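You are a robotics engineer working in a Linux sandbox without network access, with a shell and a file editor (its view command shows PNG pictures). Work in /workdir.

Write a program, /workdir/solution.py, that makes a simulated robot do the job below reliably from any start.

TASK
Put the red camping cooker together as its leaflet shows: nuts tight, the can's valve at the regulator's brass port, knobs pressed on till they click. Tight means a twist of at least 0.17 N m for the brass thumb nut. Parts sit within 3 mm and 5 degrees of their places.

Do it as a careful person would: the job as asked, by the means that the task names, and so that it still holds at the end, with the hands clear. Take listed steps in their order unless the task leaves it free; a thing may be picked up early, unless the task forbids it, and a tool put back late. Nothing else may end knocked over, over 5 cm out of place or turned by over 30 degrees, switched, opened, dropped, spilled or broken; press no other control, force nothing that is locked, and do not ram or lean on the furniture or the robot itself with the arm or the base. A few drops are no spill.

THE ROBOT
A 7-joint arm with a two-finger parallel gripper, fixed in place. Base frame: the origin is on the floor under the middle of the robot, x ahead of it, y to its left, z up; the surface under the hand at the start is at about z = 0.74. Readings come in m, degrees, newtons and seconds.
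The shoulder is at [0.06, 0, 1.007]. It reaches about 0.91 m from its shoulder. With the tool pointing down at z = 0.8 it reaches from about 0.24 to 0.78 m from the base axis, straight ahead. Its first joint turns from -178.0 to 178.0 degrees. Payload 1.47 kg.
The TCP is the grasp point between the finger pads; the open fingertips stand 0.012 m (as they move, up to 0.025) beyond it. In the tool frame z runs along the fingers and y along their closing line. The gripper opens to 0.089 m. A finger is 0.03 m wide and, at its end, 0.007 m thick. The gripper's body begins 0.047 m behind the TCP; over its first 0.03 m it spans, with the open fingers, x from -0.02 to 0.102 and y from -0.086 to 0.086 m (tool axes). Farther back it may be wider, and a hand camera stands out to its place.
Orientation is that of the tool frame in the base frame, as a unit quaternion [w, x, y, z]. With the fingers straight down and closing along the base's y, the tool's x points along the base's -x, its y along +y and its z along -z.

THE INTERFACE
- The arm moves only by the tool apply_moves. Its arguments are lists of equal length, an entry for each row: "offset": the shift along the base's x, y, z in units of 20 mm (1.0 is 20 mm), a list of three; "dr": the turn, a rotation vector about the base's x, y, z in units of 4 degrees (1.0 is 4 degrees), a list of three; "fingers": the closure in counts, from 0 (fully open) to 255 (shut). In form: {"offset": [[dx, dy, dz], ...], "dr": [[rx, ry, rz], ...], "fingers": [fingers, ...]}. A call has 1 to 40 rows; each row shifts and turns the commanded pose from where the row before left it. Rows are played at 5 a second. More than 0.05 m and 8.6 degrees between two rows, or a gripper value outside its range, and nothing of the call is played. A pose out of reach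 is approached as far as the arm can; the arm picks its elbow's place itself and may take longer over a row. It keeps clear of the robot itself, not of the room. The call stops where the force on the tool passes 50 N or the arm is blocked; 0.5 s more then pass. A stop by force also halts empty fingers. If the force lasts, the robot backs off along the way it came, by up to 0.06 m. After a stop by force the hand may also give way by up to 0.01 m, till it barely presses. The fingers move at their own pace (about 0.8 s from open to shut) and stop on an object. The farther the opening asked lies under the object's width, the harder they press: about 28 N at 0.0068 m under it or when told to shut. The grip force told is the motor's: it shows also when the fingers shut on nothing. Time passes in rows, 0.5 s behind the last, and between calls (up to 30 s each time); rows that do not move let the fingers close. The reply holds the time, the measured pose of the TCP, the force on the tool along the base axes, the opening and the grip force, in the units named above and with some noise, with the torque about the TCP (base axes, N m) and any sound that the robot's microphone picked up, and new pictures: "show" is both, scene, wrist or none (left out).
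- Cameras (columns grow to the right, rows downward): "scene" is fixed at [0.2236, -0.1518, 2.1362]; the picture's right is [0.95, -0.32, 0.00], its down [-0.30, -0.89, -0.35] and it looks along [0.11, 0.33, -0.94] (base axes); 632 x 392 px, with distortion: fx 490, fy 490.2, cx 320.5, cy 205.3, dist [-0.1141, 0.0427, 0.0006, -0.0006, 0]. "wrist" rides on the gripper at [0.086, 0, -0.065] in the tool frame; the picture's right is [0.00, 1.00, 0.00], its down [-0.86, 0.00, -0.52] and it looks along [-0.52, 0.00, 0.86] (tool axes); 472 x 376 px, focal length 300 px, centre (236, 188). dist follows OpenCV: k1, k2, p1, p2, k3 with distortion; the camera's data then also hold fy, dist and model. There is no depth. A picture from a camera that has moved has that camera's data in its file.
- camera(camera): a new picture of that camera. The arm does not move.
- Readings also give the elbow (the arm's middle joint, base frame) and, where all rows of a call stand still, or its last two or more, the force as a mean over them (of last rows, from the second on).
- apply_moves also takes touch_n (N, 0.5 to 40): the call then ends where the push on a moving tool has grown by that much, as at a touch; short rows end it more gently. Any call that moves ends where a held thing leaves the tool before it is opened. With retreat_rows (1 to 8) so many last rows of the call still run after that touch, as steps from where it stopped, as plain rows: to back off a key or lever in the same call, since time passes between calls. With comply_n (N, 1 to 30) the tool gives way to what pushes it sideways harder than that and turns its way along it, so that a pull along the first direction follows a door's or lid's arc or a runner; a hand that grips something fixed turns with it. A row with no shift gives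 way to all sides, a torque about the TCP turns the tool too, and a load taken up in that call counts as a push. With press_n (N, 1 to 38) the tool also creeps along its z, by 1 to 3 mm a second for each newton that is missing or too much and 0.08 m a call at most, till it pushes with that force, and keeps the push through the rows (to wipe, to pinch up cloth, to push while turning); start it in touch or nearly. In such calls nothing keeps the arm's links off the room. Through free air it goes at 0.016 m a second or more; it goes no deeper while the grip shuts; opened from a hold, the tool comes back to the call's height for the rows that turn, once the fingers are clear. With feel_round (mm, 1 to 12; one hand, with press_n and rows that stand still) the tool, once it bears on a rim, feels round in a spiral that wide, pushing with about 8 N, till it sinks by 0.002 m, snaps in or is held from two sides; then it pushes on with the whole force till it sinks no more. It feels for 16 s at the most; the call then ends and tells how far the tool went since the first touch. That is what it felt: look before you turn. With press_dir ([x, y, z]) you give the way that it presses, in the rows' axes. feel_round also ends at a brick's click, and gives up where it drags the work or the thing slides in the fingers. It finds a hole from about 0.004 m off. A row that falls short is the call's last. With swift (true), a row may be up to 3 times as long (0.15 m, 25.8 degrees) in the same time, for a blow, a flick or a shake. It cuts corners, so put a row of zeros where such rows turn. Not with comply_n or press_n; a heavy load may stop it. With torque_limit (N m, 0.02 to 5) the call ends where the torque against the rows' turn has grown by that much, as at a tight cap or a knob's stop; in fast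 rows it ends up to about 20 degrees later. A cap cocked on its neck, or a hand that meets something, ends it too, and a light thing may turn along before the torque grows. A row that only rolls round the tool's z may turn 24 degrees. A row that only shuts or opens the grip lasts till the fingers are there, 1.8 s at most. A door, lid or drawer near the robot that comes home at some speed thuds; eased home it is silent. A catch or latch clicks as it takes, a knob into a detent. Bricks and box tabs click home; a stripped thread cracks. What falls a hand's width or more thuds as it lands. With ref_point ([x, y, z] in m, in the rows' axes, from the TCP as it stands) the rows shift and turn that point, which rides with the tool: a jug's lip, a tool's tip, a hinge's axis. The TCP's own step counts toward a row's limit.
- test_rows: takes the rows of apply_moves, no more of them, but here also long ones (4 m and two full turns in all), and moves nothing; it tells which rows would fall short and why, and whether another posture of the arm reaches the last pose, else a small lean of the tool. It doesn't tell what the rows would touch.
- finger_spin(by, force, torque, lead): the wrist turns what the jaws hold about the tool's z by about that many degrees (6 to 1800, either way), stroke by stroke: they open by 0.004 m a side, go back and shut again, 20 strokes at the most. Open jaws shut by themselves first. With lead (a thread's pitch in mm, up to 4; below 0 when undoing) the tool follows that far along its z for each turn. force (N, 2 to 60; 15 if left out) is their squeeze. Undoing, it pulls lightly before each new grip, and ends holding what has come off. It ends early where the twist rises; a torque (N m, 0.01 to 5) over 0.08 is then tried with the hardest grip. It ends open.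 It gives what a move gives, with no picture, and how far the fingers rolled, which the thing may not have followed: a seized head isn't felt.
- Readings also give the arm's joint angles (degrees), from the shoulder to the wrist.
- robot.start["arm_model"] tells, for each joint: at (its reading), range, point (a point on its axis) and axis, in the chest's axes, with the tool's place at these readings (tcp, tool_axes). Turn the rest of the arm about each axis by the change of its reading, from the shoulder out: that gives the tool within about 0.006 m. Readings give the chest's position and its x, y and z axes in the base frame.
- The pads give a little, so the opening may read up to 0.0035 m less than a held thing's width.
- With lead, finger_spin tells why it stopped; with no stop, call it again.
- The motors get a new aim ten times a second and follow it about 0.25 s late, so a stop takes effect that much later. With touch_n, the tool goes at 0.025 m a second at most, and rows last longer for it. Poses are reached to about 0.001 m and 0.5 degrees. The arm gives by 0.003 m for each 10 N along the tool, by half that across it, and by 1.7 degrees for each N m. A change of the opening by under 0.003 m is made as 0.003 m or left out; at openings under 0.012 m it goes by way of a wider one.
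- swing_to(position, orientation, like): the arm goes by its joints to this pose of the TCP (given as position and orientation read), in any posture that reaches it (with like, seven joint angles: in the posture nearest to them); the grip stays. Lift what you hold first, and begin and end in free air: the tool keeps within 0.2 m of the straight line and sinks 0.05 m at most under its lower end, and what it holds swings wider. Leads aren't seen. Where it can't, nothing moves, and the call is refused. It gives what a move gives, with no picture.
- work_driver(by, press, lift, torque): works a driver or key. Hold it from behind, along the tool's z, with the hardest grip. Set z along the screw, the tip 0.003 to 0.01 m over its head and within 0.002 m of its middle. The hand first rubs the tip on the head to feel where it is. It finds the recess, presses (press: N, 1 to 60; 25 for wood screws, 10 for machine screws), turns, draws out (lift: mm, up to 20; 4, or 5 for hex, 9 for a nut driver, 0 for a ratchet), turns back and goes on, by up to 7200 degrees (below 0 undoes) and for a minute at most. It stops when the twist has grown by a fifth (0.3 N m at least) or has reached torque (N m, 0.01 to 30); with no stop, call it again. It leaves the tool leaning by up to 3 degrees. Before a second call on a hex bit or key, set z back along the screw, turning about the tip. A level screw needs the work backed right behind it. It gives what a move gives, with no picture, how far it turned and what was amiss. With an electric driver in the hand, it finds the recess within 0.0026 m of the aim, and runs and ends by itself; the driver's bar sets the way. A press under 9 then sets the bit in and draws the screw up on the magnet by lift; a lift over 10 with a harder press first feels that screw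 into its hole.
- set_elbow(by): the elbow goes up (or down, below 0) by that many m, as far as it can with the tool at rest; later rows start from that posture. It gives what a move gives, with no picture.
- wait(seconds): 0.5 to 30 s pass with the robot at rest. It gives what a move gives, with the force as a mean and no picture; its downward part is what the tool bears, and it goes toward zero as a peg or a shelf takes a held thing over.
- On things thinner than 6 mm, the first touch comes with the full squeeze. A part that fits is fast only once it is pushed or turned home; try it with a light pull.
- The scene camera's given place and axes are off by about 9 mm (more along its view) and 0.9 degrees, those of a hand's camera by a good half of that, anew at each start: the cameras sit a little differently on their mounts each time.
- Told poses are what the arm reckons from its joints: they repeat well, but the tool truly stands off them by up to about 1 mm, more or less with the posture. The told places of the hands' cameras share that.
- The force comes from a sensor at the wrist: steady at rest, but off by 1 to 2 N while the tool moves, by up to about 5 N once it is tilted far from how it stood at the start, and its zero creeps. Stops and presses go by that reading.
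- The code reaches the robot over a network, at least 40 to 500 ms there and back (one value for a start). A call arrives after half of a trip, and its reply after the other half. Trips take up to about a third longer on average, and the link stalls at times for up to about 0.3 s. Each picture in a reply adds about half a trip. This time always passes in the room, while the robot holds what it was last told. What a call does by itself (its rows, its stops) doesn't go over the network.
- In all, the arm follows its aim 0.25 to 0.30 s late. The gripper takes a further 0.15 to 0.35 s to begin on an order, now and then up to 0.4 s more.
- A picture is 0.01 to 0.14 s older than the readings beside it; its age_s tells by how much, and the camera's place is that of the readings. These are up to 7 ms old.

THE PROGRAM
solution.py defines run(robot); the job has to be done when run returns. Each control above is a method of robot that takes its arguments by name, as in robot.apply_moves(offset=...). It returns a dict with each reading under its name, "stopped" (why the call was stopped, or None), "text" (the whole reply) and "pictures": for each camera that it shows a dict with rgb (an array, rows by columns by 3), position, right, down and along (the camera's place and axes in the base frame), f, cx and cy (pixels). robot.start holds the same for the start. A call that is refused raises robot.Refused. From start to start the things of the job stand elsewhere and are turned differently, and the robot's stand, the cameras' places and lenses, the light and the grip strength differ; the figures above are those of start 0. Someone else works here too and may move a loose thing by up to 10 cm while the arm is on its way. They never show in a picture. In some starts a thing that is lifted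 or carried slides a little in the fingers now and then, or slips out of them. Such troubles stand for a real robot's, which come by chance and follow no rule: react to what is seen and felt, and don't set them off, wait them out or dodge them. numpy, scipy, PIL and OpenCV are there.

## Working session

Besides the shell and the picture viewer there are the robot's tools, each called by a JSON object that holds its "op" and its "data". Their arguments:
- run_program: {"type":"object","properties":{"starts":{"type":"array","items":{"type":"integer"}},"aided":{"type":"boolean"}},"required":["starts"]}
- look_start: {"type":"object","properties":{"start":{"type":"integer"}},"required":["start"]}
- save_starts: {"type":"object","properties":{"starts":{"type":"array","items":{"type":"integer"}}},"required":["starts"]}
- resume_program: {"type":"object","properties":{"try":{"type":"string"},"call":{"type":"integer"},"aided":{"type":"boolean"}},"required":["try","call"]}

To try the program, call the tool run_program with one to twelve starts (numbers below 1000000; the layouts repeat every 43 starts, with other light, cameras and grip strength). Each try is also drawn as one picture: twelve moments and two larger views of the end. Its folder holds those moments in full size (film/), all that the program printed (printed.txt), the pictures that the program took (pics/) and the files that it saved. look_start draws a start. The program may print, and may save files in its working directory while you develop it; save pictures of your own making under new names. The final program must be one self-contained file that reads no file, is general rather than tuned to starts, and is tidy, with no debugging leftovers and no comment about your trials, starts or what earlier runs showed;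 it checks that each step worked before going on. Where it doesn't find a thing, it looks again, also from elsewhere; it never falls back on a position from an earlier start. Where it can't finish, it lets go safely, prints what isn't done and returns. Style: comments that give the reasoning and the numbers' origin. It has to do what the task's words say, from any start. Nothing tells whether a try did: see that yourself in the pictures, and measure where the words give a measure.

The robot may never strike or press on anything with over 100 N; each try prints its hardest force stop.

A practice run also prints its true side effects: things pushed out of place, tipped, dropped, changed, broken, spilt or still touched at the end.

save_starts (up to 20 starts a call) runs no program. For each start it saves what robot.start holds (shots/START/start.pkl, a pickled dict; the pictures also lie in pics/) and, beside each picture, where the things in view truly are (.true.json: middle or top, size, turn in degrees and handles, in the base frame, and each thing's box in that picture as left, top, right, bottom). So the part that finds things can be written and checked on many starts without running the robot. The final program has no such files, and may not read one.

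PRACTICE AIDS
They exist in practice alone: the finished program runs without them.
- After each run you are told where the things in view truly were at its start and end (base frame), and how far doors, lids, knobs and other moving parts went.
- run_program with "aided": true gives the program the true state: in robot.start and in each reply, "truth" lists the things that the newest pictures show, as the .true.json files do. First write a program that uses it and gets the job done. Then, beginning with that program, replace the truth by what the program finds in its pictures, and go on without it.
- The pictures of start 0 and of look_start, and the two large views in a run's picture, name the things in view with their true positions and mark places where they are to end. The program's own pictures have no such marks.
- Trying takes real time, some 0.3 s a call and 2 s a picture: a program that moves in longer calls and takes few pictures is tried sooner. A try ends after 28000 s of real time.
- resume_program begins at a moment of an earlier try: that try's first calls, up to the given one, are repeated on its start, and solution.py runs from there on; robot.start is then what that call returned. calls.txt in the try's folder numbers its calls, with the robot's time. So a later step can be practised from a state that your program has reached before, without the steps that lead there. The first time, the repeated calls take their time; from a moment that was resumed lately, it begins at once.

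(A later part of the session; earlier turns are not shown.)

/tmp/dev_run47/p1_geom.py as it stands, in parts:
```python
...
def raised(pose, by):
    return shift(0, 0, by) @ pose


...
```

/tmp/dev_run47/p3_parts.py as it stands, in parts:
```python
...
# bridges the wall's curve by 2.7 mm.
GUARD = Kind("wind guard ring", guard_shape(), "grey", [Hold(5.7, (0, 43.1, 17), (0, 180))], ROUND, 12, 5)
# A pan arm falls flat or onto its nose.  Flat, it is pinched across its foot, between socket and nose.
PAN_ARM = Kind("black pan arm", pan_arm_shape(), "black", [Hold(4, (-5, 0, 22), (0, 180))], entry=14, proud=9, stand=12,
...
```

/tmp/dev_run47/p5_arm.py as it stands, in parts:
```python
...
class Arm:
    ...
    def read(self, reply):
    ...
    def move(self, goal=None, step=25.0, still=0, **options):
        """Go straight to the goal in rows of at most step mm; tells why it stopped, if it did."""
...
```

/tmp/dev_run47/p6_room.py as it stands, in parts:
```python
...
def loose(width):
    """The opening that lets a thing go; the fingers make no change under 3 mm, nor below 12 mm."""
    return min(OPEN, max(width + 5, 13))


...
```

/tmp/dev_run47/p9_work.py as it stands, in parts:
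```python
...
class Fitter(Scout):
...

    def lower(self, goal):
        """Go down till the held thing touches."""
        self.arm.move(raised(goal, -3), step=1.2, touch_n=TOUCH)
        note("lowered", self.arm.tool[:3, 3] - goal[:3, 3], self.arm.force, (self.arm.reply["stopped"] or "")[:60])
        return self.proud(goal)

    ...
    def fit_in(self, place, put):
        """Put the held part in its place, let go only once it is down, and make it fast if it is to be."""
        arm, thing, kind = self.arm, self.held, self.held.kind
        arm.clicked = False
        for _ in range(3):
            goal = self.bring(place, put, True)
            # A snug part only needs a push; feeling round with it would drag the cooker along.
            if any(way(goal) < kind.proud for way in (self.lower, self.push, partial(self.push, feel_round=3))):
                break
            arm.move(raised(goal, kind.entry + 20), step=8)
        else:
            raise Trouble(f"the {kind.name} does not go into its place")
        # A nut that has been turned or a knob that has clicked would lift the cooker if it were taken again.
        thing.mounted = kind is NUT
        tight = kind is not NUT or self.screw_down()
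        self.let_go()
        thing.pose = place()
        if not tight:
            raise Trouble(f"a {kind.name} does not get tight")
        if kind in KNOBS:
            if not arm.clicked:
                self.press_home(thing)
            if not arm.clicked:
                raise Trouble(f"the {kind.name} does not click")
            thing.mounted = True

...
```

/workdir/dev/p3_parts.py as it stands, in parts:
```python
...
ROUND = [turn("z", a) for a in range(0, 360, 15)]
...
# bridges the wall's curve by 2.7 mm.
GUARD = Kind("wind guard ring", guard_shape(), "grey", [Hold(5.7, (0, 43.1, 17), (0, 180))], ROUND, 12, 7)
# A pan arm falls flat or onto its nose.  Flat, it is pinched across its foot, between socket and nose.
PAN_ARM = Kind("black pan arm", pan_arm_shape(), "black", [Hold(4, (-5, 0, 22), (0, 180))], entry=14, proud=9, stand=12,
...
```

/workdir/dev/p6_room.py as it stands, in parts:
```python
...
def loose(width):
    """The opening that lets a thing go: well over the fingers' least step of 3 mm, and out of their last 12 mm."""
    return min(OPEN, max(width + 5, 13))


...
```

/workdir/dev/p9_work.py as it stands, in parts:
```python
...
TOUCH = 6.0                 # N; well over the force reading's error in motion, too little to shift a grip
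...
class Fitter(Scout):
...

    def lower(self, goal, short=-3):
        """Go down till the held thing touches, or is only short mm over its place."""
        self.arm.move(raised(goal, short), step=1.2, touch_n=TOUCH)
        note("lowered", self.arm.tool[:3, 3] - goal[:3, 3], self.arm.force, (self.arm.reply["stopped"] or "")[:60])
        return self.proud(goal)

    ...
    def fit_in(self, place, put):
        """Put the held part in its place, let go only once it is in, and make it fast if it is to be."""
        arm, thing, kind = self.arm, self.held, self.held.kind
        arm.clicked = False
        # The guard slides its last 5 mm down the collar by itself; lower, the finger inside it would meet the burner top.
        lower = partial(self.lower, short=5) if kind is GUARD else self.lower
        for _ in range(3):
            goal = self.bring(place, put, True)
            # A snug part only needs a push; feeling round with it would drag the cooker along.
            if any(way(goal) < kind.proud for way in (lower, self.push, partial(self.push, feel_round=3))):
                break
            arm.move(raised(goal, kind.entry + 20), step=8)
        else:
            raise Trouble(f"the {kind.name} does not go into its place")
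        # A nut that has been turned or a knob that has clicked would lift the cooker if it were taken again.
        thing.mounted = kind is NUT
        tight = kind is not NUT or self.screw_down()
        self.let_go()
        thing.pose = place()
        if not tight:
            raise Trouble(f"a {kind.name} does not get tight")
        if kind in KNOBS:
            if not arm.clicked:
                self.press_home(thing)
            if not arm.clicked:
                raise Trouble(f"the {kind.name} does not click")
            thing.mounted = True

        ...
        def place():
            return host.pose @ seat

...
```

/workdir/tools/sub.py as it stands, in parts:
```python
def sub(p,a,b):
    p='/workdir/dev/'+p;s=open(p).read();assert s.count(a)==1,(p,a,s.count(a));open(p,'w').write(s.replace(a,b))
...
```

{"op": "run_program", "data": {"starts": [100,101,102,103,104,105,106,107,108,109,110,111], "aided": true}}

```text
start 100: the program ran to its end; ended at 1722 s after 808 calls; force stops 0; side effects: none; picture: runs/050_start100/film.png
truly, at the start (base frame, m): red camping cooker middle [0.54, 0.377, 0.784], turned -42.0 degrees; burner body middle [0.471, 0.599, 0.767], turned -178.0 degrees; brass flame ring middle [0.302, 0.307, 0.749], turned -46.0 degrees; black burner top middle [0.356, 0.217, 0.748], turned -6.0 degrees; steel drip plate middle [0.216, 0.472, 0.748], turned 70.0 degrees; wind guard ring middle [0.369, 0.691, 0.754], turned 147.0 degrees; black pan arm middle [0.526, 0.062, 0.774], turned -46.0 degrees; black pan arm middle [0.556, 0.091, 0.774], turned -46.0 degrees; black pan arm middle [0.586, 0.12, 0.774], turned -46.0 degrees; black pan arm middle [0.617, 0.149, 0.774], turned -46.0 degrees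; gas regulator middle [0.731, 0.026, 0.767], turned -41.0 degrees; slim butane can middle [0.835, 0.142, 0.771], turned -13.0 degrees; red bay cover middle [0.74, 0.245, 0.753], turned -41.0 degrees; brass thumb nut middle [0.513, 0.172, 0.751], turned 42.0 degrees; brass thumb nut middle [0.425, 0.146, 0.751], turned 29.0 degrees; black gas knob middle [0.575, -0.021, 0.75], turned -57.0 degrees
truly, at the end (base frame, m): red camping cooker middle [0.54, 0.377, 0.784], turned -43.0 degrees; burner body middle [0.519, 0.42, 0.797], turned 149.0 degrees; brass flame ring middle [0.52, 0.42, 0.826], turned -157.0 degrees; black burner top middle [0.521, 0.42, 0.837], turned -49.0 degrees; steel drip plate middle [0.519, 0.419, 0.824], turned -42.0 degrees; wind guard ring middle [0.52, 0.42, 0.833], turned 149.0 degrees; black pan arm middle [0.585, 0.422, 0.841], turned 2.0 degrees; black pan arm middle [0.513, 0.153, 0.751], turned -43.0 degrees; black pan arm middle [0.588, 0.117, 0.774], turned -45.0 degrees; black pan arm middle [0.618, 0.146, 0.774], turned -45.0 degrees; gas regulator middle [0.731, 0.026, 0.767], turned -41.0 degrees; slim butane can middle [0.835, 0.142, 0.771], turned -13.0 degrees; red bay cover middle [0.74, 0.245, 0.753], turned -41.0 degrees; brass thumb nut middle [0.573, 0.37, 0.83], turned 164.0 degrees; brass thumb nut middle [0.465, 0.469, 0.83], turned 50.0 degrees; black gas knob middle [0.575, -0.021, 0.75], turned -57.0 degrees
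Stopped because the black pan arm was not found. Not done: black pan arm, black pan arm, black pan arm, gas regulator, slim butane can, red bay cover, orange spark button, blue lock knob, black gas knob

start 101: the program ran to its end; ended at 1286 s after 576 calls; force stops 0; side effects: none; picture: runs/050_start101/film.png
truly, at the start (base frame, m): red camping cooker middle [0.499, -0.175, 0.784], turned -91.0 degrees; burner body middle [0.567, 0.035, 0.767], turned 107.0 degrees; brass flame ring middle [0.316, -0.049, 0.749], turned 7.0 degrees; black burner top middle [0.299, -0.151, 0.748], turned -109.0 degrees; steel drip plate middle [0.391, 0.126, 0.748], turned -76.0 degrees; wind guard ring middle [0.594, 0.186, 0.754], turned -17.0 degrees; black pan arm middle [0.314, -0.402, 0.774], turned -86.0 degrees; black pan arm middle [0.356, -0.399, 0.774], turned -86.0 degrees; black pan arm middle [0.398, -0.396, 0.774], turned -86.0 degrees; black pan arm middle [0.44, -0.394, 0.774], turned -86.0 degrees; gas regulator middle [0.314, -0.505, 0.767], turned -75.0 degrees; slim butane can middle [0.62, -0.549, 0.771], turned -80.0 degrees; red bay cover middle [0.588, -0.401, 0.753], turned -92.0 degrees; brass thumb nut middle [0.316, -0.221, 0.751], turned -50.0 degrees; brass thumb nut middle [0.312, -0.321, 0.751], turned 46.0 degrees; black gas knob middle [0.493, -0.506, 0.75], turned -101.0 degrees
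truly, at the end (base frame, m): red camping cooker middle [0.498, -0.175, 0.784], turned -92.0 degrees; burner body middle [0.516, -0.131, 0.797], turned 90.0 degrees; black burner top middle [0.516, -0.131, 0.837], turned -65.0 degrees; steel drip plate middle [0.516, -0.131, 0.824], turned -92.0 degrees; wind guard ring middle [0.516, -0.131, 0.833], turned -123.0 degrees; black pan arm middle [0.561, -0.179, 0.841], turned -47.0 degrees; black pan arm middle [0.564, -0.086, 0.841], turned 43.0 degrees; black pan arm middle [0.472, -0.083, 0.841], turned 133.0 degrees; black pan arm middle [0.469, -0.176, 0.841], turned -137.0 degrees; red bay cover middle [0.517, -0.276, 0.822], turned -92.0 degrees; brass thumb nut middle [0.519, -0.058, 0.83], turned -112.0 degrees; brass thumb nut middle [0.515, -0.204, 0.83], turned 42.0 degrees; black gas knob middle [0.4, -0.272, 0.826], turned -87.0 degrees; orange spark button middle [0.405, -0.072, 0.825], turned 72.0 degrees; blue lock knob middle [0.402, -0.192, 0.828], turned 98.0 degrees; pan arm holder middle [0.377, -0.4, 0.752], turned -86.0 degrees
The cooker is put together.

start 102: the program ran to its end; ended at 1555 s after 798 calls; force stops 0; side effects: none; picture: runs/050_start102/film.png
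truly, at the start (base frame, m): red camping cooker middle [0.501, 0.4, 0.784], turned -49.0 degrees; burner body middle [0.333, 0.609, 0.767], turned -134.0 degrees; brass flame ring middle [0.256, 0.322, 0.749], turned -48.0 degrees; black burner top middle [0.426, 0.21, 0.748], turned 20.0 degrees; steel drip plate middle [0.193, 0.479, 0.748], turned -45.0 degrees; wind guard ring middle [0.281, 0.7, 0.754], turned 32.0 degrees; black pan arm middle [0.498, 0.099, 0.774], turned -45.0 degrees; black pan arm middle [0.528, 0.129, 0.774], turned -45.0 degrees; black pan arm middle [0.557, 0.158, 0.774], turned -45.0 degrees; black pan arm middle [0.587, 0.188, 0.774], turned -45.0 degrees; gas regulator middle [0.532, 0.025, 0.767], turned -136.0 degrees; slim butane can middle [0.785, 0.133, 0.771], turned -40.0 degrees; red bay cover middle [0.738, 0.254, 0.753], turned -36.0 degrees; brass thumb nut middle [0.363, 0.276, 0.751], turned -3.0 degrees; brass thumb nut middle [0.479, 0.038, 0.751], turned 40.0 degrees; black gas knob middle [0.614, 0.032, 0.75], turned -139.0 degrees
truly, at the end (base frame, m): red camping cooker middle [0.501, 0.4, 0.784], turned -49.0 degrees; burner body middle [0.484, 0.445, 0.797], turned -153.0 degrees; black burner top middle [0.485, 0.445, 0.837], turned 166.0 degrees; steel drip plate middle [0.484, 0.444, 0.824], turned -49.0 degrees; wind guard ring middle [0.484, 0.444, 0.833], turned -16.0 degrees; black pan arm middle [0.549, 0.44, 0.841], turned -3.0 degrees; black pan arm middle [0.489, 0.509, 0.841], turned 87.0 degrees; black pan arm middle [0.419, 0.449, 0.841], turned 177.0 degrees; black pan arm middle [0.48, 0.379, 0.841], turned -92.0 degrees; red bay cover middle [0.581, 0.337, 0.822], turned -49.0 degrees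; brass thumb nut middle [0.436, 0.5, 0.83], turned -15.0 degrees; brass thumb nut middle [0.532, 0.39, 0.83], turned 68.0 degrees; black gas knob middle [0.495, 0.261, 0.826], turned -83.0 degrees; orange spark button middle [0.363, 0.412, 0.825], turned -43.0 degrees; blue lock knob middle [0.442, 0.321, 0.828], turned 50.0 degrees; pan arm holder middle [0.544, 0.141, 0.752], turned -45.0 degrees
The cooker is put together.

start 103: the program ran to its end; ended at 1403 s after 586 calls; force stops 0; side effects: none; picture: runs/050_start103/film.png
truly, at the start (base frame, m): red camping cooker middle [0.528, 0.291, 0.784], turned -39.0 degrees; burner body middle [0.437, 0.519, 0.767], turned 79.0 degrees; brass flame ring middle [0.411, 0.055, 0.749], turned -174.0 degrees; black burner top middle [0.333, 0.176, 0.748], turned 62.0 degrees; steel drip plate middle [0.278, 0.435, 0.748], turned 42.0 degrees; wind guard ring middle [0.369, 0.613, 0.754], turned -40.0 degrees; black pan arm middle [0.552, -0.004, 0.774], turned -43.0 degrees; black pan arm middle [0.581, 0.027, 0.774], turned -43.0 degrees; black pan arm middle [0.61, 0.057, 0.774], turned -43.0 degrees; black pan arm middle [0.638, 0.088, 0.774], turned -43.0 degrees; gas regulator middle [0.63, -0.11, 0.767], turned 38.0 degrees; slim butane can middle [0.865, 0.105, 0.771], turned -46.0 degrees; red bay cover middle [0.797, 0.221, 0.753], turned -43.0 degrees; brass thumb nut middle [0.442, 0.131, 0.751], turned -81.0 degrees; brass thumb nut middle [0.498, -0.087, 0.751], turned 19.0 degrees; black gas knob middle [0.673, -0.052, 0.75], turned -6.0 degrees
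truly, at the end (base frame, m): red camping cooker middle [0.528, 0.291, 0.784], turned -39.0 degrees; black burner top middle [0.503, 0.333, 0.837], turned 98.0 degrees; steel drip plate middle [0.505, 0.332, 0.824], turned -39.0 degrees; wind guard ring middle [0.506, 0.332, 0.833], turned -20.0 degrees; black pan arm middle [0.57, 0.339, 0.841], turned 6.0 degrees; black pan arm middle [0.498, 0.398, 0.841], turned 97.0 degrees; black pan arm middle [0.44, 0.326, 0.841], turned -173.0 degrees; red bay cover middle [0.619, 0.244, 0.822], turned -39.0 degrees; brass thumb nut middle [0.447, 0.378, 0.83], turned -74.0 degrees; black gas knob middle [0.546, 0.153, 0.826], turned 15.0 degrees; orange spark button middle [0.39, 0.279, 0.825], turned -120.0 degrees; blue lock knob middle [0.484, 0.203, 0.828], turned -79.0 degrees; pan arm holder middle [0.598, 0.041, 0.752], turned -43.0 degrees
The cooker is put together.

start 104: the program ran to its end; ended at 1575 s after 706 calls; force stops 0; side effects: none; picture: runs/050_start104/film.png
truly, at the start (base frame, m): red camping cooker middle [0.4, 0.433, 0.784], turned -143.0 degrees; burner body middle [0.324, 0.632, 0.767], turned -12.0 degrees; brass flame ring middle [0.161, 0.345, 0.749], turned 52.0 degrees; black burner top middle [0.23, 0.239, 0.748], turned 137.0 degrees; steel drip plate middle [0.135, 0.534, 0.748], turned -139.0 degrees; wind guard ring middle [0.288, 0.765, 0.754], turned -6.0 degrees; black pan arm middle [0.41, 0.133, 0.774], turned -41.0 degrees; black pan arm middle [0.438, 0.165, 0.774], turned -41.0 degrees; black pan arm middle [0.465, 0.197, 0.774], turned -41.0 degrees; black pan arm middle [0.492, 0.229, 0.774], turned -41.0 degrees; gas regulator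 middle [0.554, 0.007, 0.767], turned 127.0 degrees; slim butane can middle [0.625, 0.191, 0.771], turned -47.0 degrees; red bay cover middle [0.594, 0.343, 0.753], turned -45.0 degrees; brass thumb nut middle [0.317, 0.243, 0.751], turned 156.0 degrees; brass thumb nut middle [0.288, 0.205, 0.751], turned 60.0 degrees; black gas knob middle [0.475, 0.085, 0.75], turned -38.0 degrees
truly, at the end (base frame, m): red camping cooker middle [0.4, 0.433, 0.784], turned -143.0 degrees; burner body middle [0.446, 0.447, 0.797], turned -21.0 degrees; brass flame ring middle [0.446, 0.447, 0.826], turned -97.0 degrees; black burner top middle [0.447, 0.448, 0.837], turned 114.0 degrees; steel drip plate middle [0.446, 0.447, 0.824], turned -144.0 degrees; wind guard ring middle [0.446, 0.447, 0.833], turned 24.0 degrees; black pan arm middle [0.436, 0.382, 0.841], turned -99.0 degrees; black pan arm middle [0.51, 0.437, 0.841], turned -9.0 degrees; black pan arm middle [0.456, 0.511, 0.841], turned 81.0 degrees; black pan arm middle [0.382, 0.456, 0.841], turned 171.0 degrees; red bay cover middle [0.332, 0.357, 0.822], turned 37.0 degrees; brass thumb nut middle [0.387, 0.403, 0.83], turned -27.0 degrees; brass thumb nut middle [0.504, 0.49, 0.83], turned 49.0 degrees; black gas knob middle [0.262, 0.451, 0.826], turned 13.0 degrees; orange spark button middle [0.422, 0.57, 0.825], turned 133.0 degrees; blue lock knob middle [0.326, 0.498, 0.828], turned -48.0 degrees
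The cooker is put together.

start 105: the program ran to its end; ended at 1513 s after 698 calls; force stops 0; side effects: none; picture: runs/050_start105/film.png
truly, at the start (base frame, m): red camping cooker middle [0.439, 0.319, 0.784], turned -44.0 degrees; burner body middle [0.369, 0.536, 0.767], turned -51.0 degrees; brass flame ring middle [0.169, 0.335, 0.749], turned -95.0 degrees; black burner top middle [0.241, 0.227, 0.748], turned -47.0 degrees; steel drip plate middle [0.113, 0.496, 0.748], turned 44.0 degrees; wind guard ring middle [0.266, 0.574, 0.754], turned 42.0 degrees; black pan arm middle [0.475, 0.055, 0.774], turned -42.0 degrees; black pan arm middle [0.503, 0.086, 0.774], turned -42.0 degrees; black pan arm middle [0.531, 0.118, 0.774], turned -42.0 degrees; black pan arm middle [0.559, 0.149, 0.774], turned -42.0 degrees; gas regulator middle [0.498, -0.034, 0.767], turned -33.0 degrees; slim butane can middle [0.688, 0.087, 0.771], turned -33.0 degrees; red bay cover middle [0.672, 0.237, 0.753], turned -41.0 degrees; brass thumb nut middle [0.303, 0.203, 0.751], turned -104.0 degrees; brass thumb nut middle [0.354, 0.123, 0.751], turned -31.0 degrees; black gas knob middle [0.575, 0.005, 0.75], turned 99.0 degrees
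truly, at the end (base frame, m): red camping cooker middle [0.438, 0.319, 0.784], turned -44.0 degrees; burner body middle [0.418, 0.362, 0.797], turned -95.0 degrees; black burner top middle [0.418, 0.36, 0.837], turned -106.0 degrees; steel drip plate middle [0.418, 0.362, 0.824], turned -44.0 degrees; wind guard ring middle [0.418, 0.363, 0.833], turned -17.0 degrees; black pan arm middle [0.484, 0.363, 0.841], turned 0.0 degrees; black pan arm middle [0.417, 0.428, 0.841], turned 91.0 degrees; black pan arm middle [0.353, 0.362, 0.841], turned -179.0 degrees; black pan arm middle [0.419, 0.297, 0.841], turned -89.0 degrees; red bay cover middle [0.524, 0.265, 0.822], turned -44.0 degrees; brass thumb nut middle [0.47, 0.312, 0.83], turned -165.0 degrees; brass thumb nut middle [0.365, 0.413, 0.83], turned 10.0 degrees; black gas knob middle [0.444, 0.18, 0.826], turned 116.0 degrees; orange spark button middle [0.3, 0.319, 0.825], turned 98.0 degrees; blue lock knob middle [0.386, 0.236, 0.828], turned 83.0 degrees; pan arm holder middle [0.518, 0.099, 0.752], turned -42.0 degrees
The cooker is put together.

start 106: the program ran to its end; ended at 1290 s after 606 calls; force stops 0; side effects: none; picture: runs/050_start106/film.png
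truly, at the start (base frame, m): red camping cooker middle [0.558, -0.071, 0.784], turned -177.0 degrees; burner body middle [0.471, 0.342, 0.767], turned 179.0 degrees; brass flame ring middle [0.324, 0.016, 0.749], turned -41.0 degrees; black burner top middle [0.35, -0.094, 0.748], turned 40.0 degrees; steel drip plate middle [0.42, 0.19, 0.748], turned -102.0 degrees; wind guard ring middle [0.657, 0.234, 0.754], turned -21.0 degrees; black pan arm middle [0.313, -0.28, 0.774], turned -86.0 degrees; black pan arm middle [0.355, -0.277, 0.774], turned -86.0 degrees; black pan arm middle [0.397, -0.273, 0.774], turned -86.0 degrees; black pan arm middle [0.439, -0.27, 0.774], turned -86.0 degrees; gas regulator middle [0.467, -0.425, 0.767], turned -143.0 degrees; slim butane can middle [0.629, -0.42, 0.771], turned -96.0 degrees; red bay cover middle [0.591, -0.287, 0.753], turned -84.0 degrees; brass thumb nut middle [0.251, -0.035, 0.751], turned 143.0 degrees; brass thumb nut middle [0.37, -0.187, 0.751], turned -98.0 degrees; black gas knob middle [0.34, -0.388, 0.75], turned -52.0 degrees
truly, at the end (base frame, m): red camping cooker middle [0.558, -0.071, 0.784], turned -177.0 degrees; burner body middle [0.604, -0.086, 0.797], turned -13.0 degrees; brass flame ring middle [0.604, -0.087, 0.826], turned -53.0 degrees; black burner top middle [0.604, -0.087, 0.837], turned 179.0 degrees; steel drip plate middle [0.605, -0.086, 0.824], turned -177.0 degrees; wind guard ring middle [0.605, -0.086, 0.833], turned -47.0 degrees; black pan arm middle [0.561, -0.135, 0.841], turned -132.0 degrees; black pan arm middle [0.653, -0.129, 0.841], turned -41.0 degrees; black pan arm middle [0.648, -0.037, 0.841], turned 48.0 degrees; black pan arm middle [0.556,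 -0.042, 0.841], turned 138.0 degrees; red bay cover middle [0.46, -0.097, 0.822], turned -177.0 degrees; brass thumb nut middle [0.531, -0.089, 0.83], turned 128.0 degrees; brass thumb nut middle [0.677, -0.082, 0.83], turned -103.0 degrees; black gas knob middle [0.453, 0.02, 0.826], turned 12.0 degrees; orange spark button middle [0.653, 0.03, 0.825], turned -38.0 degrees; blue lock knob middle [0.533, 0.024, 0.828], turned -112.0 degrees
The cooker is put together.

start 107: the program ran to its end; ended at 1415 s after 684 calls; force stops 0; side effects: none; picture: runs/050_start107/film.png
truly, at the start (base frame, m): red camping cooker middle [0.413, 0.43, 0.784], turned -146.0 degrees; burner body middle [0.285, 0.668, 0.767], turned -21.0 degrees; brass flame ring middle [0.168, 0.359, 0.749], turned -41.0 degrees; black burner top middle [0.211, 0.273, 0.748], turned -13.0 degrees; steel drip plate middle [0.081, 0.52, 0.748], turned -55.0 degrees; wind guard ring middle [0.119, 0.723, 0.754], turned 128.0 degrees; black pan arm middle [0.392, 0.134, 0.774], turned -45.0 degrees; black pan arm middle [0.422, 0.164, 0.774], turned -45.0 degrees; black pan arm middle [0.451, 0.194, 0.774], turned -45.0 degrees; black pan arm middle [0.481, 0.223, 0.774], turned -45.0 degrees; gas regulator middle [0.459, 0.033, 0.767], turned 47.0 degrees; slim butane can middle [0.608, 0.174, 0.771], turned -40.0 degrees; red bay cover middle [0.612, 0.324, 0.753], turned -45.0 degrees; brass thumb nut middle [0.257, 0.21, 0.751], turned -22.0 degrees; brass thumb nut middle [0.296, 0.262, 0.751], turned 134.0 degrees; black gas knob middle [0.505, 0.092, 0.75], turned 44.0 degrees
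truly, at the end (base frame, m): red camping cooker middle [0.413, 0.43, 0.784], turned -146.0 degrees; burner body middle [0.459, 0.442, 0.797], turned -47.0 degrees; brass flame ring middle [0.459, 0.442, 0.826], turned -15.0 degrees; black burner top middle [0.458, 0.442, 0.837], turned -23.0 degrees; steel drip plate middle [0.46, 0.441, 0.824], turned -146.0 degrees; wind guard ring middle [0.461, 0.441, 0.833], turned 178.0 degrees; black pan arm middle [0.447, 0.377, 0.841], turned -101.0 degrees; black pan arm middle [0.524, 0.428, 0.841], turned -11.0 degrees; black pan arm middle [0.473, 0.505, 0.841], turned 79.0 degrees; black pan arm middle [0.397, 0.454, 0.841], turned 169.0 degrees; red bay cover middle [0.341, 0.359, 0.822], turned 34.0 degrees; brass thumb nut middle [0.52, 0.481, 0.83], turned 18.0 degrees; brass thumb nut middle [0.399, 0.4, 0.83], turned 167.0 degrees; black gas knob middle [0.276, 0.454, 0.826], turned 90.0 degrees; orange spark button middle [0.442, 0.565, 0.825], turned -151.0 degrees; blue lock knob middle [0.343, 0.499, 0.828], turned 92.0 degrees
The cooker is put together.

start 108: the program ran to its end; ended at 1330 s after 565 calls; force stops 0; side effects: none; picture: runs/050_start108/film.png
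truly, at the start (base frame, m): red camping cooker middle [0.522, 0.428, 0.784], turned -36.0 degrees; brass flame ring middle [0.297, 0.35, 0.749], turned 37.0 degrees; black burner top middle [0.355, 0.274, 0.748], turned 130.0 degrees; steel drip plate middle [0.18, 0.522, 0.748], turned -44.0 degrees; wind guard ring middle [0.347, 0.717, 0.754], turned 95.0 degrees; black pan arm middle [0.533, 0.134, 0.774], turned -45.0 degrees; black pan arm middle [0.563, 0.164, 0.774], turned -45.0 degrees; black pan arm middle [0.593, 0.194, 0.774], turned -45.0 degrees; black pan arm middle [0.622, 0.223, 0.774], turned -45.0 degrees; gas regulator middle [0.581, 0.057, 0.767], turned -38.0 degrees; slim butane can middle [0.794, 0.175, 0.771], turned -82.0 degrees; red bay cover middle [0.738, 0.308, 0.753], turned -44.0 degrees; brass thumb nut middle [0.411, 0.236, 0.751], turned -122.0 degrees; brass thumb nut middle [0.486, 0.225, 0.751], turned 125.0 degrees; black gas knob middle [0.703, 0.112, 0.75], turned -24.0 degrees; orange spark button middle [0.6, 0.003, 0.748], turned 164.0 degrees
truly, at the end (base frame, m): red camping cooker middle [0.523, 0.428, 0.784], turned -36.0 degrees; burner body middle [0.496, 0.468, 0.797], turned 34.0 degrees; black burner top middle [0.495, 0.469, 0.837], turned 169.0 degrees; steel drip plate middle [0.497, 0.468, 0.824], turned -35.0 degrees; wind guard ring middle [0.498, 0.468, 0.833], turned 105.0 degrees; black pan arm middle [0.561, 0.479, 0.841], turned 10.0 degrees; black pan arm middle [0.486, 0.532, 0.841], turned 100.0 degrees; black pan arm middle [0.508, 0.403, 0.841], turned -80.0 degrees; red bay cover middle [0.615, 0.387, 0.822], turned -35.0 degrees; brass thumb nut middle [0.437, 0.51, 0.83], turned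 -101.0 degrees; brass thumb nut middle [0.555, 0.425, 0.83], turned 139.0 degrees; black gas knob middle [0.548, 0.292, 0.826], turned 15.0 degrees; blue lock knob middle [0.483, 0.338, 0.828], turned 15.0 degrees; pan arm holder middle [0.579, 0.176, 0.752], turned -45.0 degrees
The cooker is put together.

start 109: the program ran to its end; ended at 1423 s after 570 calls; force stops 0; side effects: none; picture: runs/050_start109/film.png
truly, at the start (base frame, m): red camping cooker middle [0.544, -0.065, 0.784], turned -90.0 degrees; burner body middle [0.523, 0.145, 0.767], turned -157.0 degrees; brass flame ring middle [0.371, 0.052, 0.749], turned -125.0 degrees; black burner top middle [0.337, -0.047, 0.748], turned 121.0 degrees; steel drip plate middle [0.371, 0.256, 0.748], turned 91.0 degrees; wind guard ring middle [0.627, 0.275, 0.754], turned 114.0 degrees; black pan arm middle [0.313, -0.272, 0.774], turned -92.0 degrees; black pan arm middle [0.355, -0.274, 0.774], turned -92.0 degrees; black pan arm middle [0.397, -0.276, 0.774], turned -92.0 degrees; black pan arm middle [0.439, -0.277, 0.774], turned -92.0 degrees; gas regulator middle [0.32, -0.375, 0.767], turned 81.0 degrees; slim butane can middle [0.532, -0.463, 0.771], turned -81.0 degrees; red bay cover middle [0.614, -0.335, 0.753], turned -93.0 degrees; brass thumb nut middle [0.335, -0.151, 0.751], turned -63.0 degrees; brass thumb nut middle [0.389, -0.154, 0.751], turned -146.0 degrees; black gas knob middle [0.417, -0.382, 0.75], turned -109.0 degrees
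truly, at the end (base frame, m): red camping cooker middle [0.545, -0.065, 0.784], turned -89.0 degrees; burner body middle [0.562, -0.02, 0.797], turned -171.0 degrees; black burner top middle [0.562, -0.02, 0.837], turned 167.0 degrees; steel drip plate middle [0.562, -0.02, 0.824], turned 91.0 degrees; wind guard ring middle [0.563, -0.02, 0.833], turned -169.0 degrees; black pan arm middle [0.61, -0.065, 0.841], turned -44.0 degrees; black pan arm middle [0.608, 0.027, 0.841], turned 46.0 degrees; black pan arm middle [0.516, 0.026, 0.841], turned 136.0 degrees; black pan arm middle [0.517, -0.067, 0.841], turned -134.0 degrees; red bay cover middle [0.567, -0.164, 0.822], turned -89.0 degrees; brass thumb nut middle [0.561, 0.054, 0.83], turned -27.0 degrees; brass thumb nut middle [0.562, -0.092, 0.83], turned -3.0 degrees; black gas knob middle [0.45, -0.166, 0.826], turned -94.0 degrees; orange spark button middle [0.448, 0.034, 0.825], turned 67.0 degrees; blue lock knob middle [0.449, -0.086, 0.828], turned -32.0 degrees; pan arm holder middle [0.375, -0.278, 0.752], turned -92.0 degrees
The cooker is put together.

start 110: the program ran to its end; ended at 1401 s after 673 calls; force stops 0; side effects: none; picture: runs/050_start110/film.png
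truly, at the start (base frame, m): red camping cooker middle [0.383, 0.42, 0.784], turned -46.0 degrees; burner body middle [0.223, 0.635, 0.767], turned -41.0 degrees; brass flame ring middle [0.167, 0.363, 0.749], turned 117.0 degrees; black burner top middle [0.233, 0.26, 0.748], turned 71.0 degrees; steel drip plate middle [0.085, 0.508, 0.748], turned -126.0 degrees; wind guard ring middle [0.319, 0.681, 0.754], turned -57.0 degrees; black pan arm middle [0.398, 0.14, 0.774], turned -49.0 degrees; black pan arm middle [0.43, 0.167, 0.774], turned -49.0 degrees; black pan arm middle [0.462, 0.195, 0.774], turned -49.0 degrees; black pan arm middle [0.494, 0.222, 0.774], turned -49.0 degrees; gas regulator middle [0.475, 0.006, 0.767], turned -54.0 degrees; slim butane can middle [0.681, 0.23, 0.771], turned -56.0 degrees; red bay cover middle [0.592, 0.321, 0.753], turned -42.0 degrees; brass thumb nut middle [0.326, 0.126, 0.751], turned 36.0 degrees; brass thumb nut middle [0.307, 0.185, 0.751], turned 102.0 degrees; black gas knob middle [0.459, 0.077, 0.75], turned -52.0 degrees
truly, at the end (base frame, m): red camping cooker middle [0.382, 0.42, 0.784], turned -46.0 degrees; burner body middle [0.363, 0.464, 0.797], turned -56.0 degrees; black burner top middle [0.364, 0.464, 0.837], turned 40.0 degrees; steel drip plate middle [0.362, 0.464, 0.824], turned 134.0 degrees; wind guard ring middle [0.362, 0.465, 0.833], turned -87.0 degrees; black pan arm middle [0.428, 0.463, 0.841], turned 0.0 degrees; black pan arm middle [0.364, 0.529, 0.841], turned 90.0 degrees; black pan arm middle [0.297, 0.465, 0.841], turned -180.0 degrees; black pan arm middle [0.361, 0.399, 0.841], turned -90.0 degrees; red bay cover middle [0.466, 0.363, 0.822], turned -45.0 degrees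; brass thumb nut middle [0.414, 0.411, 0.83], turned 33.0 degrees; brass thumb nut middle [0.312, 0.516, 0.83], turned 121.0 degrees; black gas knob middle [0.383, 0.281, 0.826], turned -23.0 degrees; orange spark button middle [0.244, 0.424, 0.825], turned -58.0 degrees; blue lock knob middle [0.328, 0.338, 0.828], turned -68.0 degrees; pan arm holder middle [0.448, 0.178, 0.752], turned -48.0 degrees
The cooker is put together.

start 111: the program ran to its end; ended at 280 s after 165 calls; force stops 0; side effects: none; picture: runs/050_start111/film.png
truly, at the start (base frame, m): red camping cooker middle [0.526, 0.414, 0.784], turned -46.0 degrees; burner body middle [0.426, 0.611, 0.767], turned -133.0 degrees; brass flame ring middle [0.308, 0.359, 0.749], turned 101.0 degrees; black burner top middle [0.411, 0.288, 0.748], turned 121.0 degrees; steel drip plate middle [0.216, 0.537, 0.748], turned 162.0 degrees; wind guard ring middle [0.315, 0.738, 0.754], turned 157.0 degrees; black pan arm middle [0.533, 0.134, 0.774], turned -45.0 degrees; black pan arm middle [0.563, 0.164, 0.774], turned -45.0 degrees; black pan arm middle [0.593, 0.194, 0.774], turned -45.0 degrees; black pan arm middle [0.622, 0.224, 0.774], turned -45.0 degrees; gas regulator middle [0.634, 0.057, 0.767], turned 161.0 degrees; slim butane can middle [0.801, 0.164, 0.771], turned -50.0 degrees; red bay cover middle [0.779, 0.329, 0.753], turned -53.0 degrees; brass thumb nut middle [0.375, 0.231, 0.751], turned -21.0 degrees; brass thumb nut middle [0.458, 0.229, 0.751], turned -17.0 degrees; black gas knob middle [0.697, 0.18, 0.75], turned -163.0 degrees
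truly, at the end (base frame, m): red camping cooker middle [0.526, 0.414, 0.784], turned -46.0 degrees; burner body middle [0.364, 0.689, 0.777], turned -135.0 degrees; brass flame ring middle [0.308, 0.359, 0.749], turned 101.0 degrees; black burner top middle [0.411, 0.288, 0.748], turned 121.0 degrees; steel drip plate middle [0.216, 0.537, 0.748], turned 162.0 degrees; wind guard ring middle [0.308, 0.745, 0.754], turned 156.0 degrees; black pan arm middle [0.533, 0.134, 0.774], turned -45.0 degrees; black pan arm middle [0.563, 0.164, 0.774], turned -45.0 degrees; black pan arm middle [0.593, 0.194, 0.774], turned -45.0 degrees; black pan arm middle [0.622, 0.224, 0.774], turned -45.0 degrees; gas regulator middle [0.634, 0.057, 0.767], turned 161.0 degrees; slim butane can middle [0.801, 0.164, 0.771], turned -50.0 degrees; red bay cover middle [0.779, 0.329, 0.753], turned -53.0 degrees; brass thumb nut middle [0.375, 0.231, 0.751], turned -21.0 degrees; brass thumb nut middle [0.458, 0.229, 0.751], turned -17.0 degrees; black gas knob middle [0.697, 0.18, 0.75], turned -163.0 degrees
Stopped because the burner body was not found. Not done: burner body, steel drip plate, brass thumb nut, brass thumb nut, brass flame ring, black burner top, wind guard ring, black pan arm, black pan arm, black pan arm, black pan arm, gas regulator, slim butane can, red bay cover, orange spark button, blue lock knob, black gas knob
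```

```bash
cd /workdir && cat tools/sub.py && grep -n "short" dev/p9_work.py; python3 - <<'E'
exec(open('tools/sub.py').read())
sub('p9_work.py','''    def lower(self, goal):
        """Go down till the held thing touches."""
        self.arm.move(raised(goal, -3), step=1.2, touch_n=TOUCH)
''','''    def lower(self, goal, short=-3):
        """Go down till the held thing touches, or is only short mm over its place."""
        self.arm.move(raised(goal, short), step=1.2, touch_n=TOUCH)
''')
sub('p9_work.py','''        """Put the held part in its place, let go only once it is down, and make it fast if it is to be."""
        arm, thing, kind = self.arm, self.held, self.held.kind
        arm.clicked = False
''','''        """Put the held part in its place, let go only once it is in, and make it fast if it is to be."""
        arm, thing, kind = self.arm, self.held, self.held.kind
        arm.clicked = False
        # The guard slides its last 5 mm down the collar by itself; lower, the finger inside it would meet the burner top.
        lower = partial(self.lower, short=5) if kind is GUARD else self.lower
''')
sub('p9_work.py','(self.lower, self.push, partial','(lower, self.push, partial')
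sub('p3_parts.py','(0, 180))], ROUND, 12, 5)\n# A pan arm','(0, 180))], ROUND, 12, 7)\n# A pan arm')
sub('p6_room.py','"""The opening that lets a thing go; the fingers make no change under 3 mm, nor below 12 mm."""','"""The opening that lets a thing go: well over the fingers\' least step of 3 mm, and out of their last 12 mm."""')
E
grep -n "short" dev/p9_work.py; tools/sum.sh 50 130 7
```

```text
def sub(p,a,b):
    p='/workdir/dev/'+p;s=open(p).read();assert s.count(a)==1,(p,a,s.count(a));open(p,'w').write(s.replace(a,b))
def between(p,a,b,new):
    "replace from a up to (not including) b"
    p='/workdir/dev/'+p;s=open(p).read();assert s.count(a)==1,(p,a,s.count(a));i=s.index(a);j=s.index(b,i+1) if b else len(s);open(p,'w').write(s[:i]+new+s[j:])
106:    def lower(self, goal, short=-3):
107:        """Go down till the held thing touches, or is only short mm over its place."""
108:        self.arm.move(raised(goal, short), step=1.2, touch_n=TOUCH)
192:        lower = partial(self.lower, short=5) if kind is GUARD else self.lower
== start100 t=1722 cpu 196.376193363 minfound 0.72
 t=693 TROUBLE a swing was stopped: the held thing left the tool
 t=694 DROPPED brass flame ring [304.1 311.2 863.3] T[ -0.1 -10. -123.9] tilt0/1
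 t=767 TROUBLE a swing was stopped: the held thing left the tool
 t=769 DROPPED brass flame ring [337.1 311. 902.9] T[ -9.1 -2.9 -163.5] tilt0/0
 t=980 TROUBLE the black pan arm did not come up
 t=1183 early 25.53 the force on the tool changed by as much as was asked; the commanded pose now lies on the row's line, as far a
 t=1198 early 25.48 the force on the tool changed by as much as was asked; the commanded pose now lies on the row's line, as far a
== start101 t=1286 cpu 94.218838178 minfound 0.72
 t=147 TROUBLE the steel drip plate is not where it was
== start102 t=1555 cpu 152.143535613 minfound 0.67
 t=454 SHIFTED [ 0.1 -2.8 0. 0. 0. 0. ] 0.47
 t=891 SHIFTED [-2.8 -0.1 0. 0. 0. 0. ] 0.32
 t=932 SHIFTED [ 0.1 -1.4 0. 0. 0. 0. ] 0.42
 t=1236 SHIFTED [ 2.8 0.1 0. 0. 0. 0. ] 0.49
 t=1327 SHIFTED [-2.4 4.8 0. 0. 0. 0. ] 0.15
 t=1366 TROUBLE the blue lock knob is not where it was
 t=1453 SHIFTED [ 0.1 -1.4 0. 0. 0. 0. ] 0.45
== start103 t=1403 cpu 94.991228093 minfound 0.65
 t=1222 SHIFTED [ 0.2 1.4 0. 0. 0. 0. ] 0.49
== start104 t=1575 cpu 114.204455836 minfound 0.64
 t=434 TROUBLE the brass thumb nut is not where it was
 t=749 TROUBLE a swing was stopped: the held thing left the tool
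 t=750 DROPPED brass flame ring [162.4 350.5 878.8] T[ -19.3 -17.4 -139.4] tilt0/1
 t=903 TROUBLE a swing was stopped: the held thing left the tool
 t=904 DROPPED wind guard ring [288.1 765.3 785.2] T[ 24.8 -39.2 -45.2] tilt0/0
== start105 t=1513 cpu 119.271535327 minfound 0.72
 t=665 TROUBLE the brass flame ring did not come up
 t=866 TROUBLE a swing was stopped: the held thing left the tool
 t=868 DROPPED black pan arm [485.8 45.6 857.2] T[ -1.3 1.1 -105.2] tilt11/0 yaw-0
== start106 t=1290 cpu 98.721390112 minfound 0.70
 t=148 TROUBLE the steel drip plate is not where it was
== start107 t=1415 cpu 109.537378628 minfound 0.75
 t=187 TROUBLE the brass thumb nut has moved away
 t=708 TROUBLE a swing was stopped: the held thing left the tool
 t=710 DROPPED brass flame ring [168.5 360. 891. ] T[ 37.5 6.1 -151.6] tilt0/1
 t=1042 early 22.47 the force on the tool changed by as much as was asked; the commanded pose now lies on the row's line, as far a
 t=1059 early 19.88 the force on the tool changed by as much as was asked; the commanded pose now lies on the row's line, as far a
 t=1242 SHIFTED [-2.5 1.7 0. 0. 0. -0.5] 0.34
 t=1372 SHIFTED [ 0.3 -1.4 0. 0. 0. 0. ] 0.61
== start108 t=1330 cpu 90.8052139 minfound 0.71
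== start109 t=1423 cpu 92.135258928 minfound 0.52
== start110 t=1401 cpu 106.774273365 minfound 0.68
 t=460 SHIFTED [0. -1.4 0. 0. 0. 0. ] 0.39
 t=680 TROUBLE the brass flame ring has moved away
 t=966 TROUBLE the cooker is not where it was
 t=1156 SHIFTED [ 2.1 -0.7 0. 0. 0. 0. ] 0.33
 t=1238 SHIFTED [-2.1 3.6 0. 0. 0. 0. ] 0.07
 t=1295 SHIFTED [0. -1.4 0. 0. 0. 0. ] 0.42
== start111 t=280 cpu 66.798647594 minfound 
 t=121 TROUBLE a swing was stopped: the held thing left the tool
 t=122 DROPPED burner body [427. 610.5 860.4] T[ -63. 78.5 -110.5] tilt144/0
 t=263 TROUBLE the burner body was not found
```

```bash
cd /workdir && tail -n +20 runs/050_start111/notes.txt | cut -c1-190; echo; grep -n "way black pan arm" runs/050_start100/notes.txt | head; awk '/way black pan arm/{n++} n>=2' runs/050_start100/notes.txt | cut -c1-180 | head -70
```

```text
  found brass thumb nut [461.3 228.8 740. ] m=0.77 T[-3.3  0.2  0. ] tilt0/0
  t=70 way burner body 10 10 0.55 0.26 False
  [0] t=107 refit burner body d=[ 0.8  1.1 -0.2  0.  -0.   0. ] f=0.82 gap=66.8 T[-0.6 -0.2  0.1] tilt0/0
  [1] t=113 refit burner body d=[-0.1 -0.2  0.  -0.   0.  -0. ] f=0.86 gap=66.8 T[-0.5  0.   0.1] tilt0/0
  [2] t=113 refit burner body d=[ 0.2  0.3  0.3  0.  -0.  -0. ] f=0.85 gap=66.8 T[-0.7 -0.2 -0.2] tilt0/0
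  [3] t=116 held burner body d=[ 0.1  0.1 -0.   0.1 -0.1 -0.1] f=0.00 gap=53.6 T[-0.8 -0.3 -0.2] tilt0/0
  t=121 heard thud
  t=121 TROUBLE a swing was stopped: the held thing left the tool; the commanded pose is now the measured one
  t=122 DROPPED burner body [427.  610.5 860.4] T[ -63.    78.5 -110.5] tilt144/0
  found burner body [366.5 684.6 794.3] m=0.26 T[-2.5  4.4  9.8] tilt144/0
  found burner body [725.2 415.6 755.5] m=0.26 T[-377.3  294.    14.5] tilt144/75
  found burner body [374.  681.7 794.3] m=0.27 T[-10.    7.3   9.8] tilt144/0
  t=263 TROUBLE the burner body was not found
t=280 cpu 66.798647594

146:  t=953 way black pan arm 10 10 0.42 0.54 False
160:  t=1101 way black pan arm 9 10 0.42 0.54 False
173:  t=1148 way black pan arm 3 0 0.36 1.02 False
206:  t=1254 way black pan arm 13 10 0.41 0.53 False
  t=1101 way black pan arm 9 10 0.42 0.54 False
  [89] t=1115 refit black pan arm d=[-0.2 -0.  -0.2 -0.   0.   0.2] f=0.87 gap=16.8 T[ 0.6  0.3 -0.2] tilt0/1 yaw1
  [90] t=1120 refit black pan arm d=[ 0.1  0.  -0.   0.  -0.   0.1] f=0.85 gap=16.8 T[ 0.5  0.3 -0.2] tilt0/1 yaw1
  [91] t=1120 refit black pan arm d=[-0.  0.  0.  0. -0.  0.] f=0.86 gap=16.8 T[ 0.5  0.3 -0.2] tilt0/1 yaw1
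  [92] t=1123 held black pan arm d=[-0.   0.1 -0.   0.2 -0.1 -0.5] f=0.00 gap=4.0 T[ 0.5  0.2 -0.2] tilt0/1 yaw1
  [93] t=1132 held black pan arm d=[ 0.  0.  0.  0.  0. -0.] f=0.00 gap=4.0 T[ 0.6 -0.  -4.2] tilt2/0 yaw1
  [94] t=1132 refit red camping cooker d=[-0.1  1.   0.2  0.   0.   0. ] f=0.86 gap=4.0 T[ 0.2  0.6 -0.2] tilt0/0 yaw0
  [95] t=1134 held black pan arm d=[0. 0. 0. 0. 0. 0.] f=0.00 gap=4.0 T[-0.2 -0.1 -4.2] tilt2/0 yaw1
  [96] t=1134 refit red camping cooker d=[ 0.4 -0.2 -0.   0.   0.   0. ] f=0.82 gap=4.0 T[-0.2  0.8 -0.2] tilt0/0 yaw0
  t=1140 lowered [-0.3  0.3  3.9] [0.6 1.2 0.1] stopped in row 18: the force on the tool changed by as much 
  [97] t=1148 refit red camping cooker d=[-0.4  0.4 -0.1  0.   0.   0.1] f=0.83 gap=12.7 T[ 0.3  0.3 -0.1] tilt0/0 yaw0
  [98] t=1148 refit black pan arm d=[-0.  -0.2 -0.2  0.2  1.1 -0.5] f=0.81 gap=12.7 T[ 1.2 -0.  -0.3] tilt0/1 yaw1
  t=1148 sits black pan arm [ 0.4 -0.1  0.1  0.2  1.1 -0.5] 0.81
  t=1148 way black pan arm 3 0 0.36 1.02 False
  [99] t=1161 refit black pan arm d=[-0.3 -1.1 -1.  -0.  -0.   0.3] f=0.68 gap=16.8 T[-0.7  1.3 -0.6] tilt0/3 yaw1
  [100] t=1167 refit black pan arm d=[-0.  -0.1 -0.   0.  -0.  -0. ] f=0.88 gap=16.8 T[-0.7  1.4 -0.6] tilt0/3 yaw1
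  [101] t=1167 refit black pan arm d=[-0.1  0.1 -0.5  0.  -0.   0. ] f=0.78 gap=16.8 T[-0.6  1.3 -0. ] tilt0/3 yaw1
  [102] t=1169 held black pan arm d=[ 0.2  0.3 -0.  -0.   0.1 -0.5] f=0.00 gap=4.0 T[-1.   0.8 -0. ] tilt0/3 yaw0
  [103] t=1179 held black pan arm d=[ 0.  0.  0.  0.  0. -0.] f=0.00 gap=4.0 T[  0.1  -1.4 -11. ] tilt7/0 yaw0
  [104] t=1179 refit red camping cooker d=[-0.1 -0.7  0.4  0.   0.   0. ] f=0.83 gap=4.0 T[ 0.4  1.  -0.5] tilt0/0 yaw0
  [105] t=1181 held black pan arm d=[ 0.  0.  0.  0.  0. -0.] f=0.00 gap=4.0 T[  0.4  -1.1 -11.8] tilt7/0 yaw0
  [106] t=1181 refit red camping cooker d=[ 0.  -0.1  0.2  0.  -0.   0. ] f=0.84 gap=4.0 T[ 0.3  1.1 -0.7] tilt0/0 yaw0
  t=1183 early 25.53 stopped in row 3: the force on the tool changed by as much as was asked; the commanded pose now lies on the row's line, as far along as the tool got
  t=1185 lowered [-0.3  0.2 25.5] [0.  1.2 0.5] stopped in row 6: the force on the tool changed by as much a
  t=1187 pushed [ 0.2  0.8 25.4] [-1.8 -0.8  7.9] None
  t=1190 felt [ 0.1  0.1 12.9] [-2.1 -0.2  5.4] stopped in row 5: it sank and bears again, or is held from two sides; the commanded pose is now the measured one
  [107] t=1194 held black pan arm d=[ 0.  0.  0. -0.  0.  0.] f=0.00 gap=4.0 T[  0.   -1.8 -11.5] tilt7/0 yaw0
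  [108] t=1194 refit red camping cooker d=[ 0.4  0.1 -0.2  0.   0.  -0. ] f=0.85 gap=4.0 T[-0.   1.  -0.4] tilt0/0 yaw0
  [109] t=1196 held black pan arm d=[ 0.  0.  0.  0. -0.  0.] f=0.00 gap=4.0 T[  0.   -1.1 -11.6] tilt7/1 yaw0
  [110] t=1196 refit red camping cooker d=[-0.  -0.2  0.1  0.  -0.   0. ] f=0.87 gap=4.0 T[ 0.   1.1 -0.5] tilt0/0 yaw0
  t=1198 early 25.48 stopped in row 3: the force on the tool changed by as much as was asked; the commanded pose now lies on the row's line, as far along as the tool got
  t=1200 lowered [-0.5  0.9 25.2] [0.2 1.4 0.4] stopped in row 6: the force on the tool changed by as much a
  t=1201 pushed [-0.4  1.2 25.2] [-1.4 -0.   7.7] None
  t=1204 felt [-0.9  0.6 13. ] [-1.1  0.8  5. ] stopped in row 5: it sank and bears again, or is held from two sides; the commanded pose is now the measured one
  [111] t=1208 held black pan arm d=[0. 0. 0. 0. 0. 0.] f=0.00 gap=4.0 T[ -0.3  -0.7 -11.2] tilt6/0 yaw-0
  [112] t=1208 refit red camping cooker d=[-0.  -0.2 -0.5  0.   0.   0. ] f=0.85 gap=4.0 T[ 0.1  1.3 -0. ] tilt0/0 yaw0
  [113] t=1210 held black pan arm d=[ 0.  0.  0. -0.  0.  0.] f=0.00 gap=4.0 T[  0.4  -1.2 -11.5] tilt7/1 yaw0
  [114] t=1210 refit red camping cooker d=[ 0.  -0.1  0.3  0.  -0.   0. ] f=0.85 gap=4.0 T[ 0.   1.4 -0.4] tilt0/0 yaw0
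  t=1212 early 25.21 stopped in row 3: the force on the tool changed by as much as was asked; the commanded pose now lies on the row's line, as far along as the tool got
  t=1214 lowered [-0.4  0.6 25.1] [0.2 1.6 0.4] stopped in row 6: the force on the tool changed by as much a
  t=1216 pushed [-1.1  3.8 17.1] [-1.2  0.7  6. ] None
  t=1233 felt [-0.3 -1.9 11.3] [-0.3  2.4  7. ] None
  t=1234 TROUBLE the black pan arm does not go into its place
  [115] t=1244 held black pan arm d=[ 0.  0.  0.  0.  0. -0.] f=0.00 gap=4.0 T[  0.5  -0.4 -11.3] tilt3/3 yaw0
  [116] t=1246 held black pan arm d=[ 0.  0.  0. -0.  0.  0.] f=0.00 gap=4.0 T[  0.9  -0.9 -11.3] tilt4/3 yaw-0
  t=1250 lowered [ 0.6  0.1 10.8] [ 0.1  1.5 -0.1] stopped in row 9: the force on the tool changed by as much a
  t=1254 way black pan arm 13 10 0.41 0.53 False
  [117] t=1266 refit black pan arm d=[ 2.9 -2.9  0.2  0.   0.   0. ] f=0.73 gap=16.8 T[-0.5  0.2 -0.2] tilt0/3 yaw-0
  [118] t=1271 refit black pan arm d=[-0.4 -0.2  0.   0.  -0.  -0.2] f=0.83 gap=16.8 T[-0.2  0.3 -0.2] tilt0/3 yaw0
  [119] t=1271 refit black pan arm d=[-0.1  0.1  0.   0.   0.  -0.2] f=0.74 gap=16.8 T[-0.1  0.2 -0.2] tilt0/3 yaw0
  [120] t=1274 held black pan arm d=[ 0.5  0.4  0.  -0.2  0.1  0.1] f=0.00 gap=4.0 T[-0.7  0.8 -0.2] tilt1/4 yaw0
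  t=1280 heard thud
  t=1280 TROUBLE a swing was stopped: the held thing left the tool; the commanded pose is now the measured one
  t=1282 DROPPED black pan arm [581.2 114.9 905.1] T[  20.5   -7.3 -152.2] tilt0/3 yaw-11
  t=1311 racked [40.7 61.1 49.7 32.5]
  t=1311 racked [32.6 53.2 91.9 83.3]
  found pan arm holder [575.5  98.9 740. ] m=0.88 
  [122] t=1341 refit black pan arm d=[-1.   0.3 -0.2  0.2  1.4 -0.1] f=0.60 gap=88.8 T[ 0.8  0.3 -0.1] tilt0/1 yaw1
  [123] t=1365 refit black pan arm d=[-1.1  0.9  0.1 -0.   0.7  0.3] f=0.62 gap=88.8 T[ 0.9 -0.4 -0.2] tilt0/1 yaw1
  found black pan arm [477.5 -64.5 742. ] m=0.42 T[105.8 155.1  32. ] tilt0/90 yaw0
  [124] t=1394 refit black pan arm d=[ 2.  -3.2 -0.2 -0.8  1.2 -0.4] f=0.22 gap=88.8 T[103.5 158.3  32.7] tilt0/89 yaw1
  t=1441 racked [41.  59.7 62.3 60.4]
  t=1441 racked [41.7 59.6 58.3 47.1]
  found pan arm holder [574.7 100.8 740. ] m=0.61 
  [125] t=1470 refit black pan arm d=[-1.7  3.7 -0.6  0.3  0.9 -0. ] f=0.24 gap=88.8 T[34.4 22.9 -5.3] tilt0/53 yaw4
  [126] t=1494 refit black pan arm d=[-0.9 -2.  -0.9 -1.8 -0.4  0.3] f=0.62 gap=88.8 T[ 1.  -0.3 -0.7] tilt0/3 yaw1
  [127] t=1518 refit black pan arm d=[-1.8 -1.1 -1.9  0.3  1.2 -0.1] f=0.66 gap=88.8 T[ 0.7 -0.5 -0.4] tilt0/1 yaw1
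  found black pan arm [356.5  56.  742. ] m=0.47 T[150.   70.9   9. ] tilt51/90 yaw6
  [128] t=1554 refit black pan arm d=[ 0.6 -2.7  0.5 -1.2  2.1  1.1] f=0.17 gap=88.8 T[149.9  73.6   9.3] tilt51/88 yaw5
  t=1617 racked [33.6 58.1 64.3 64.1]
```

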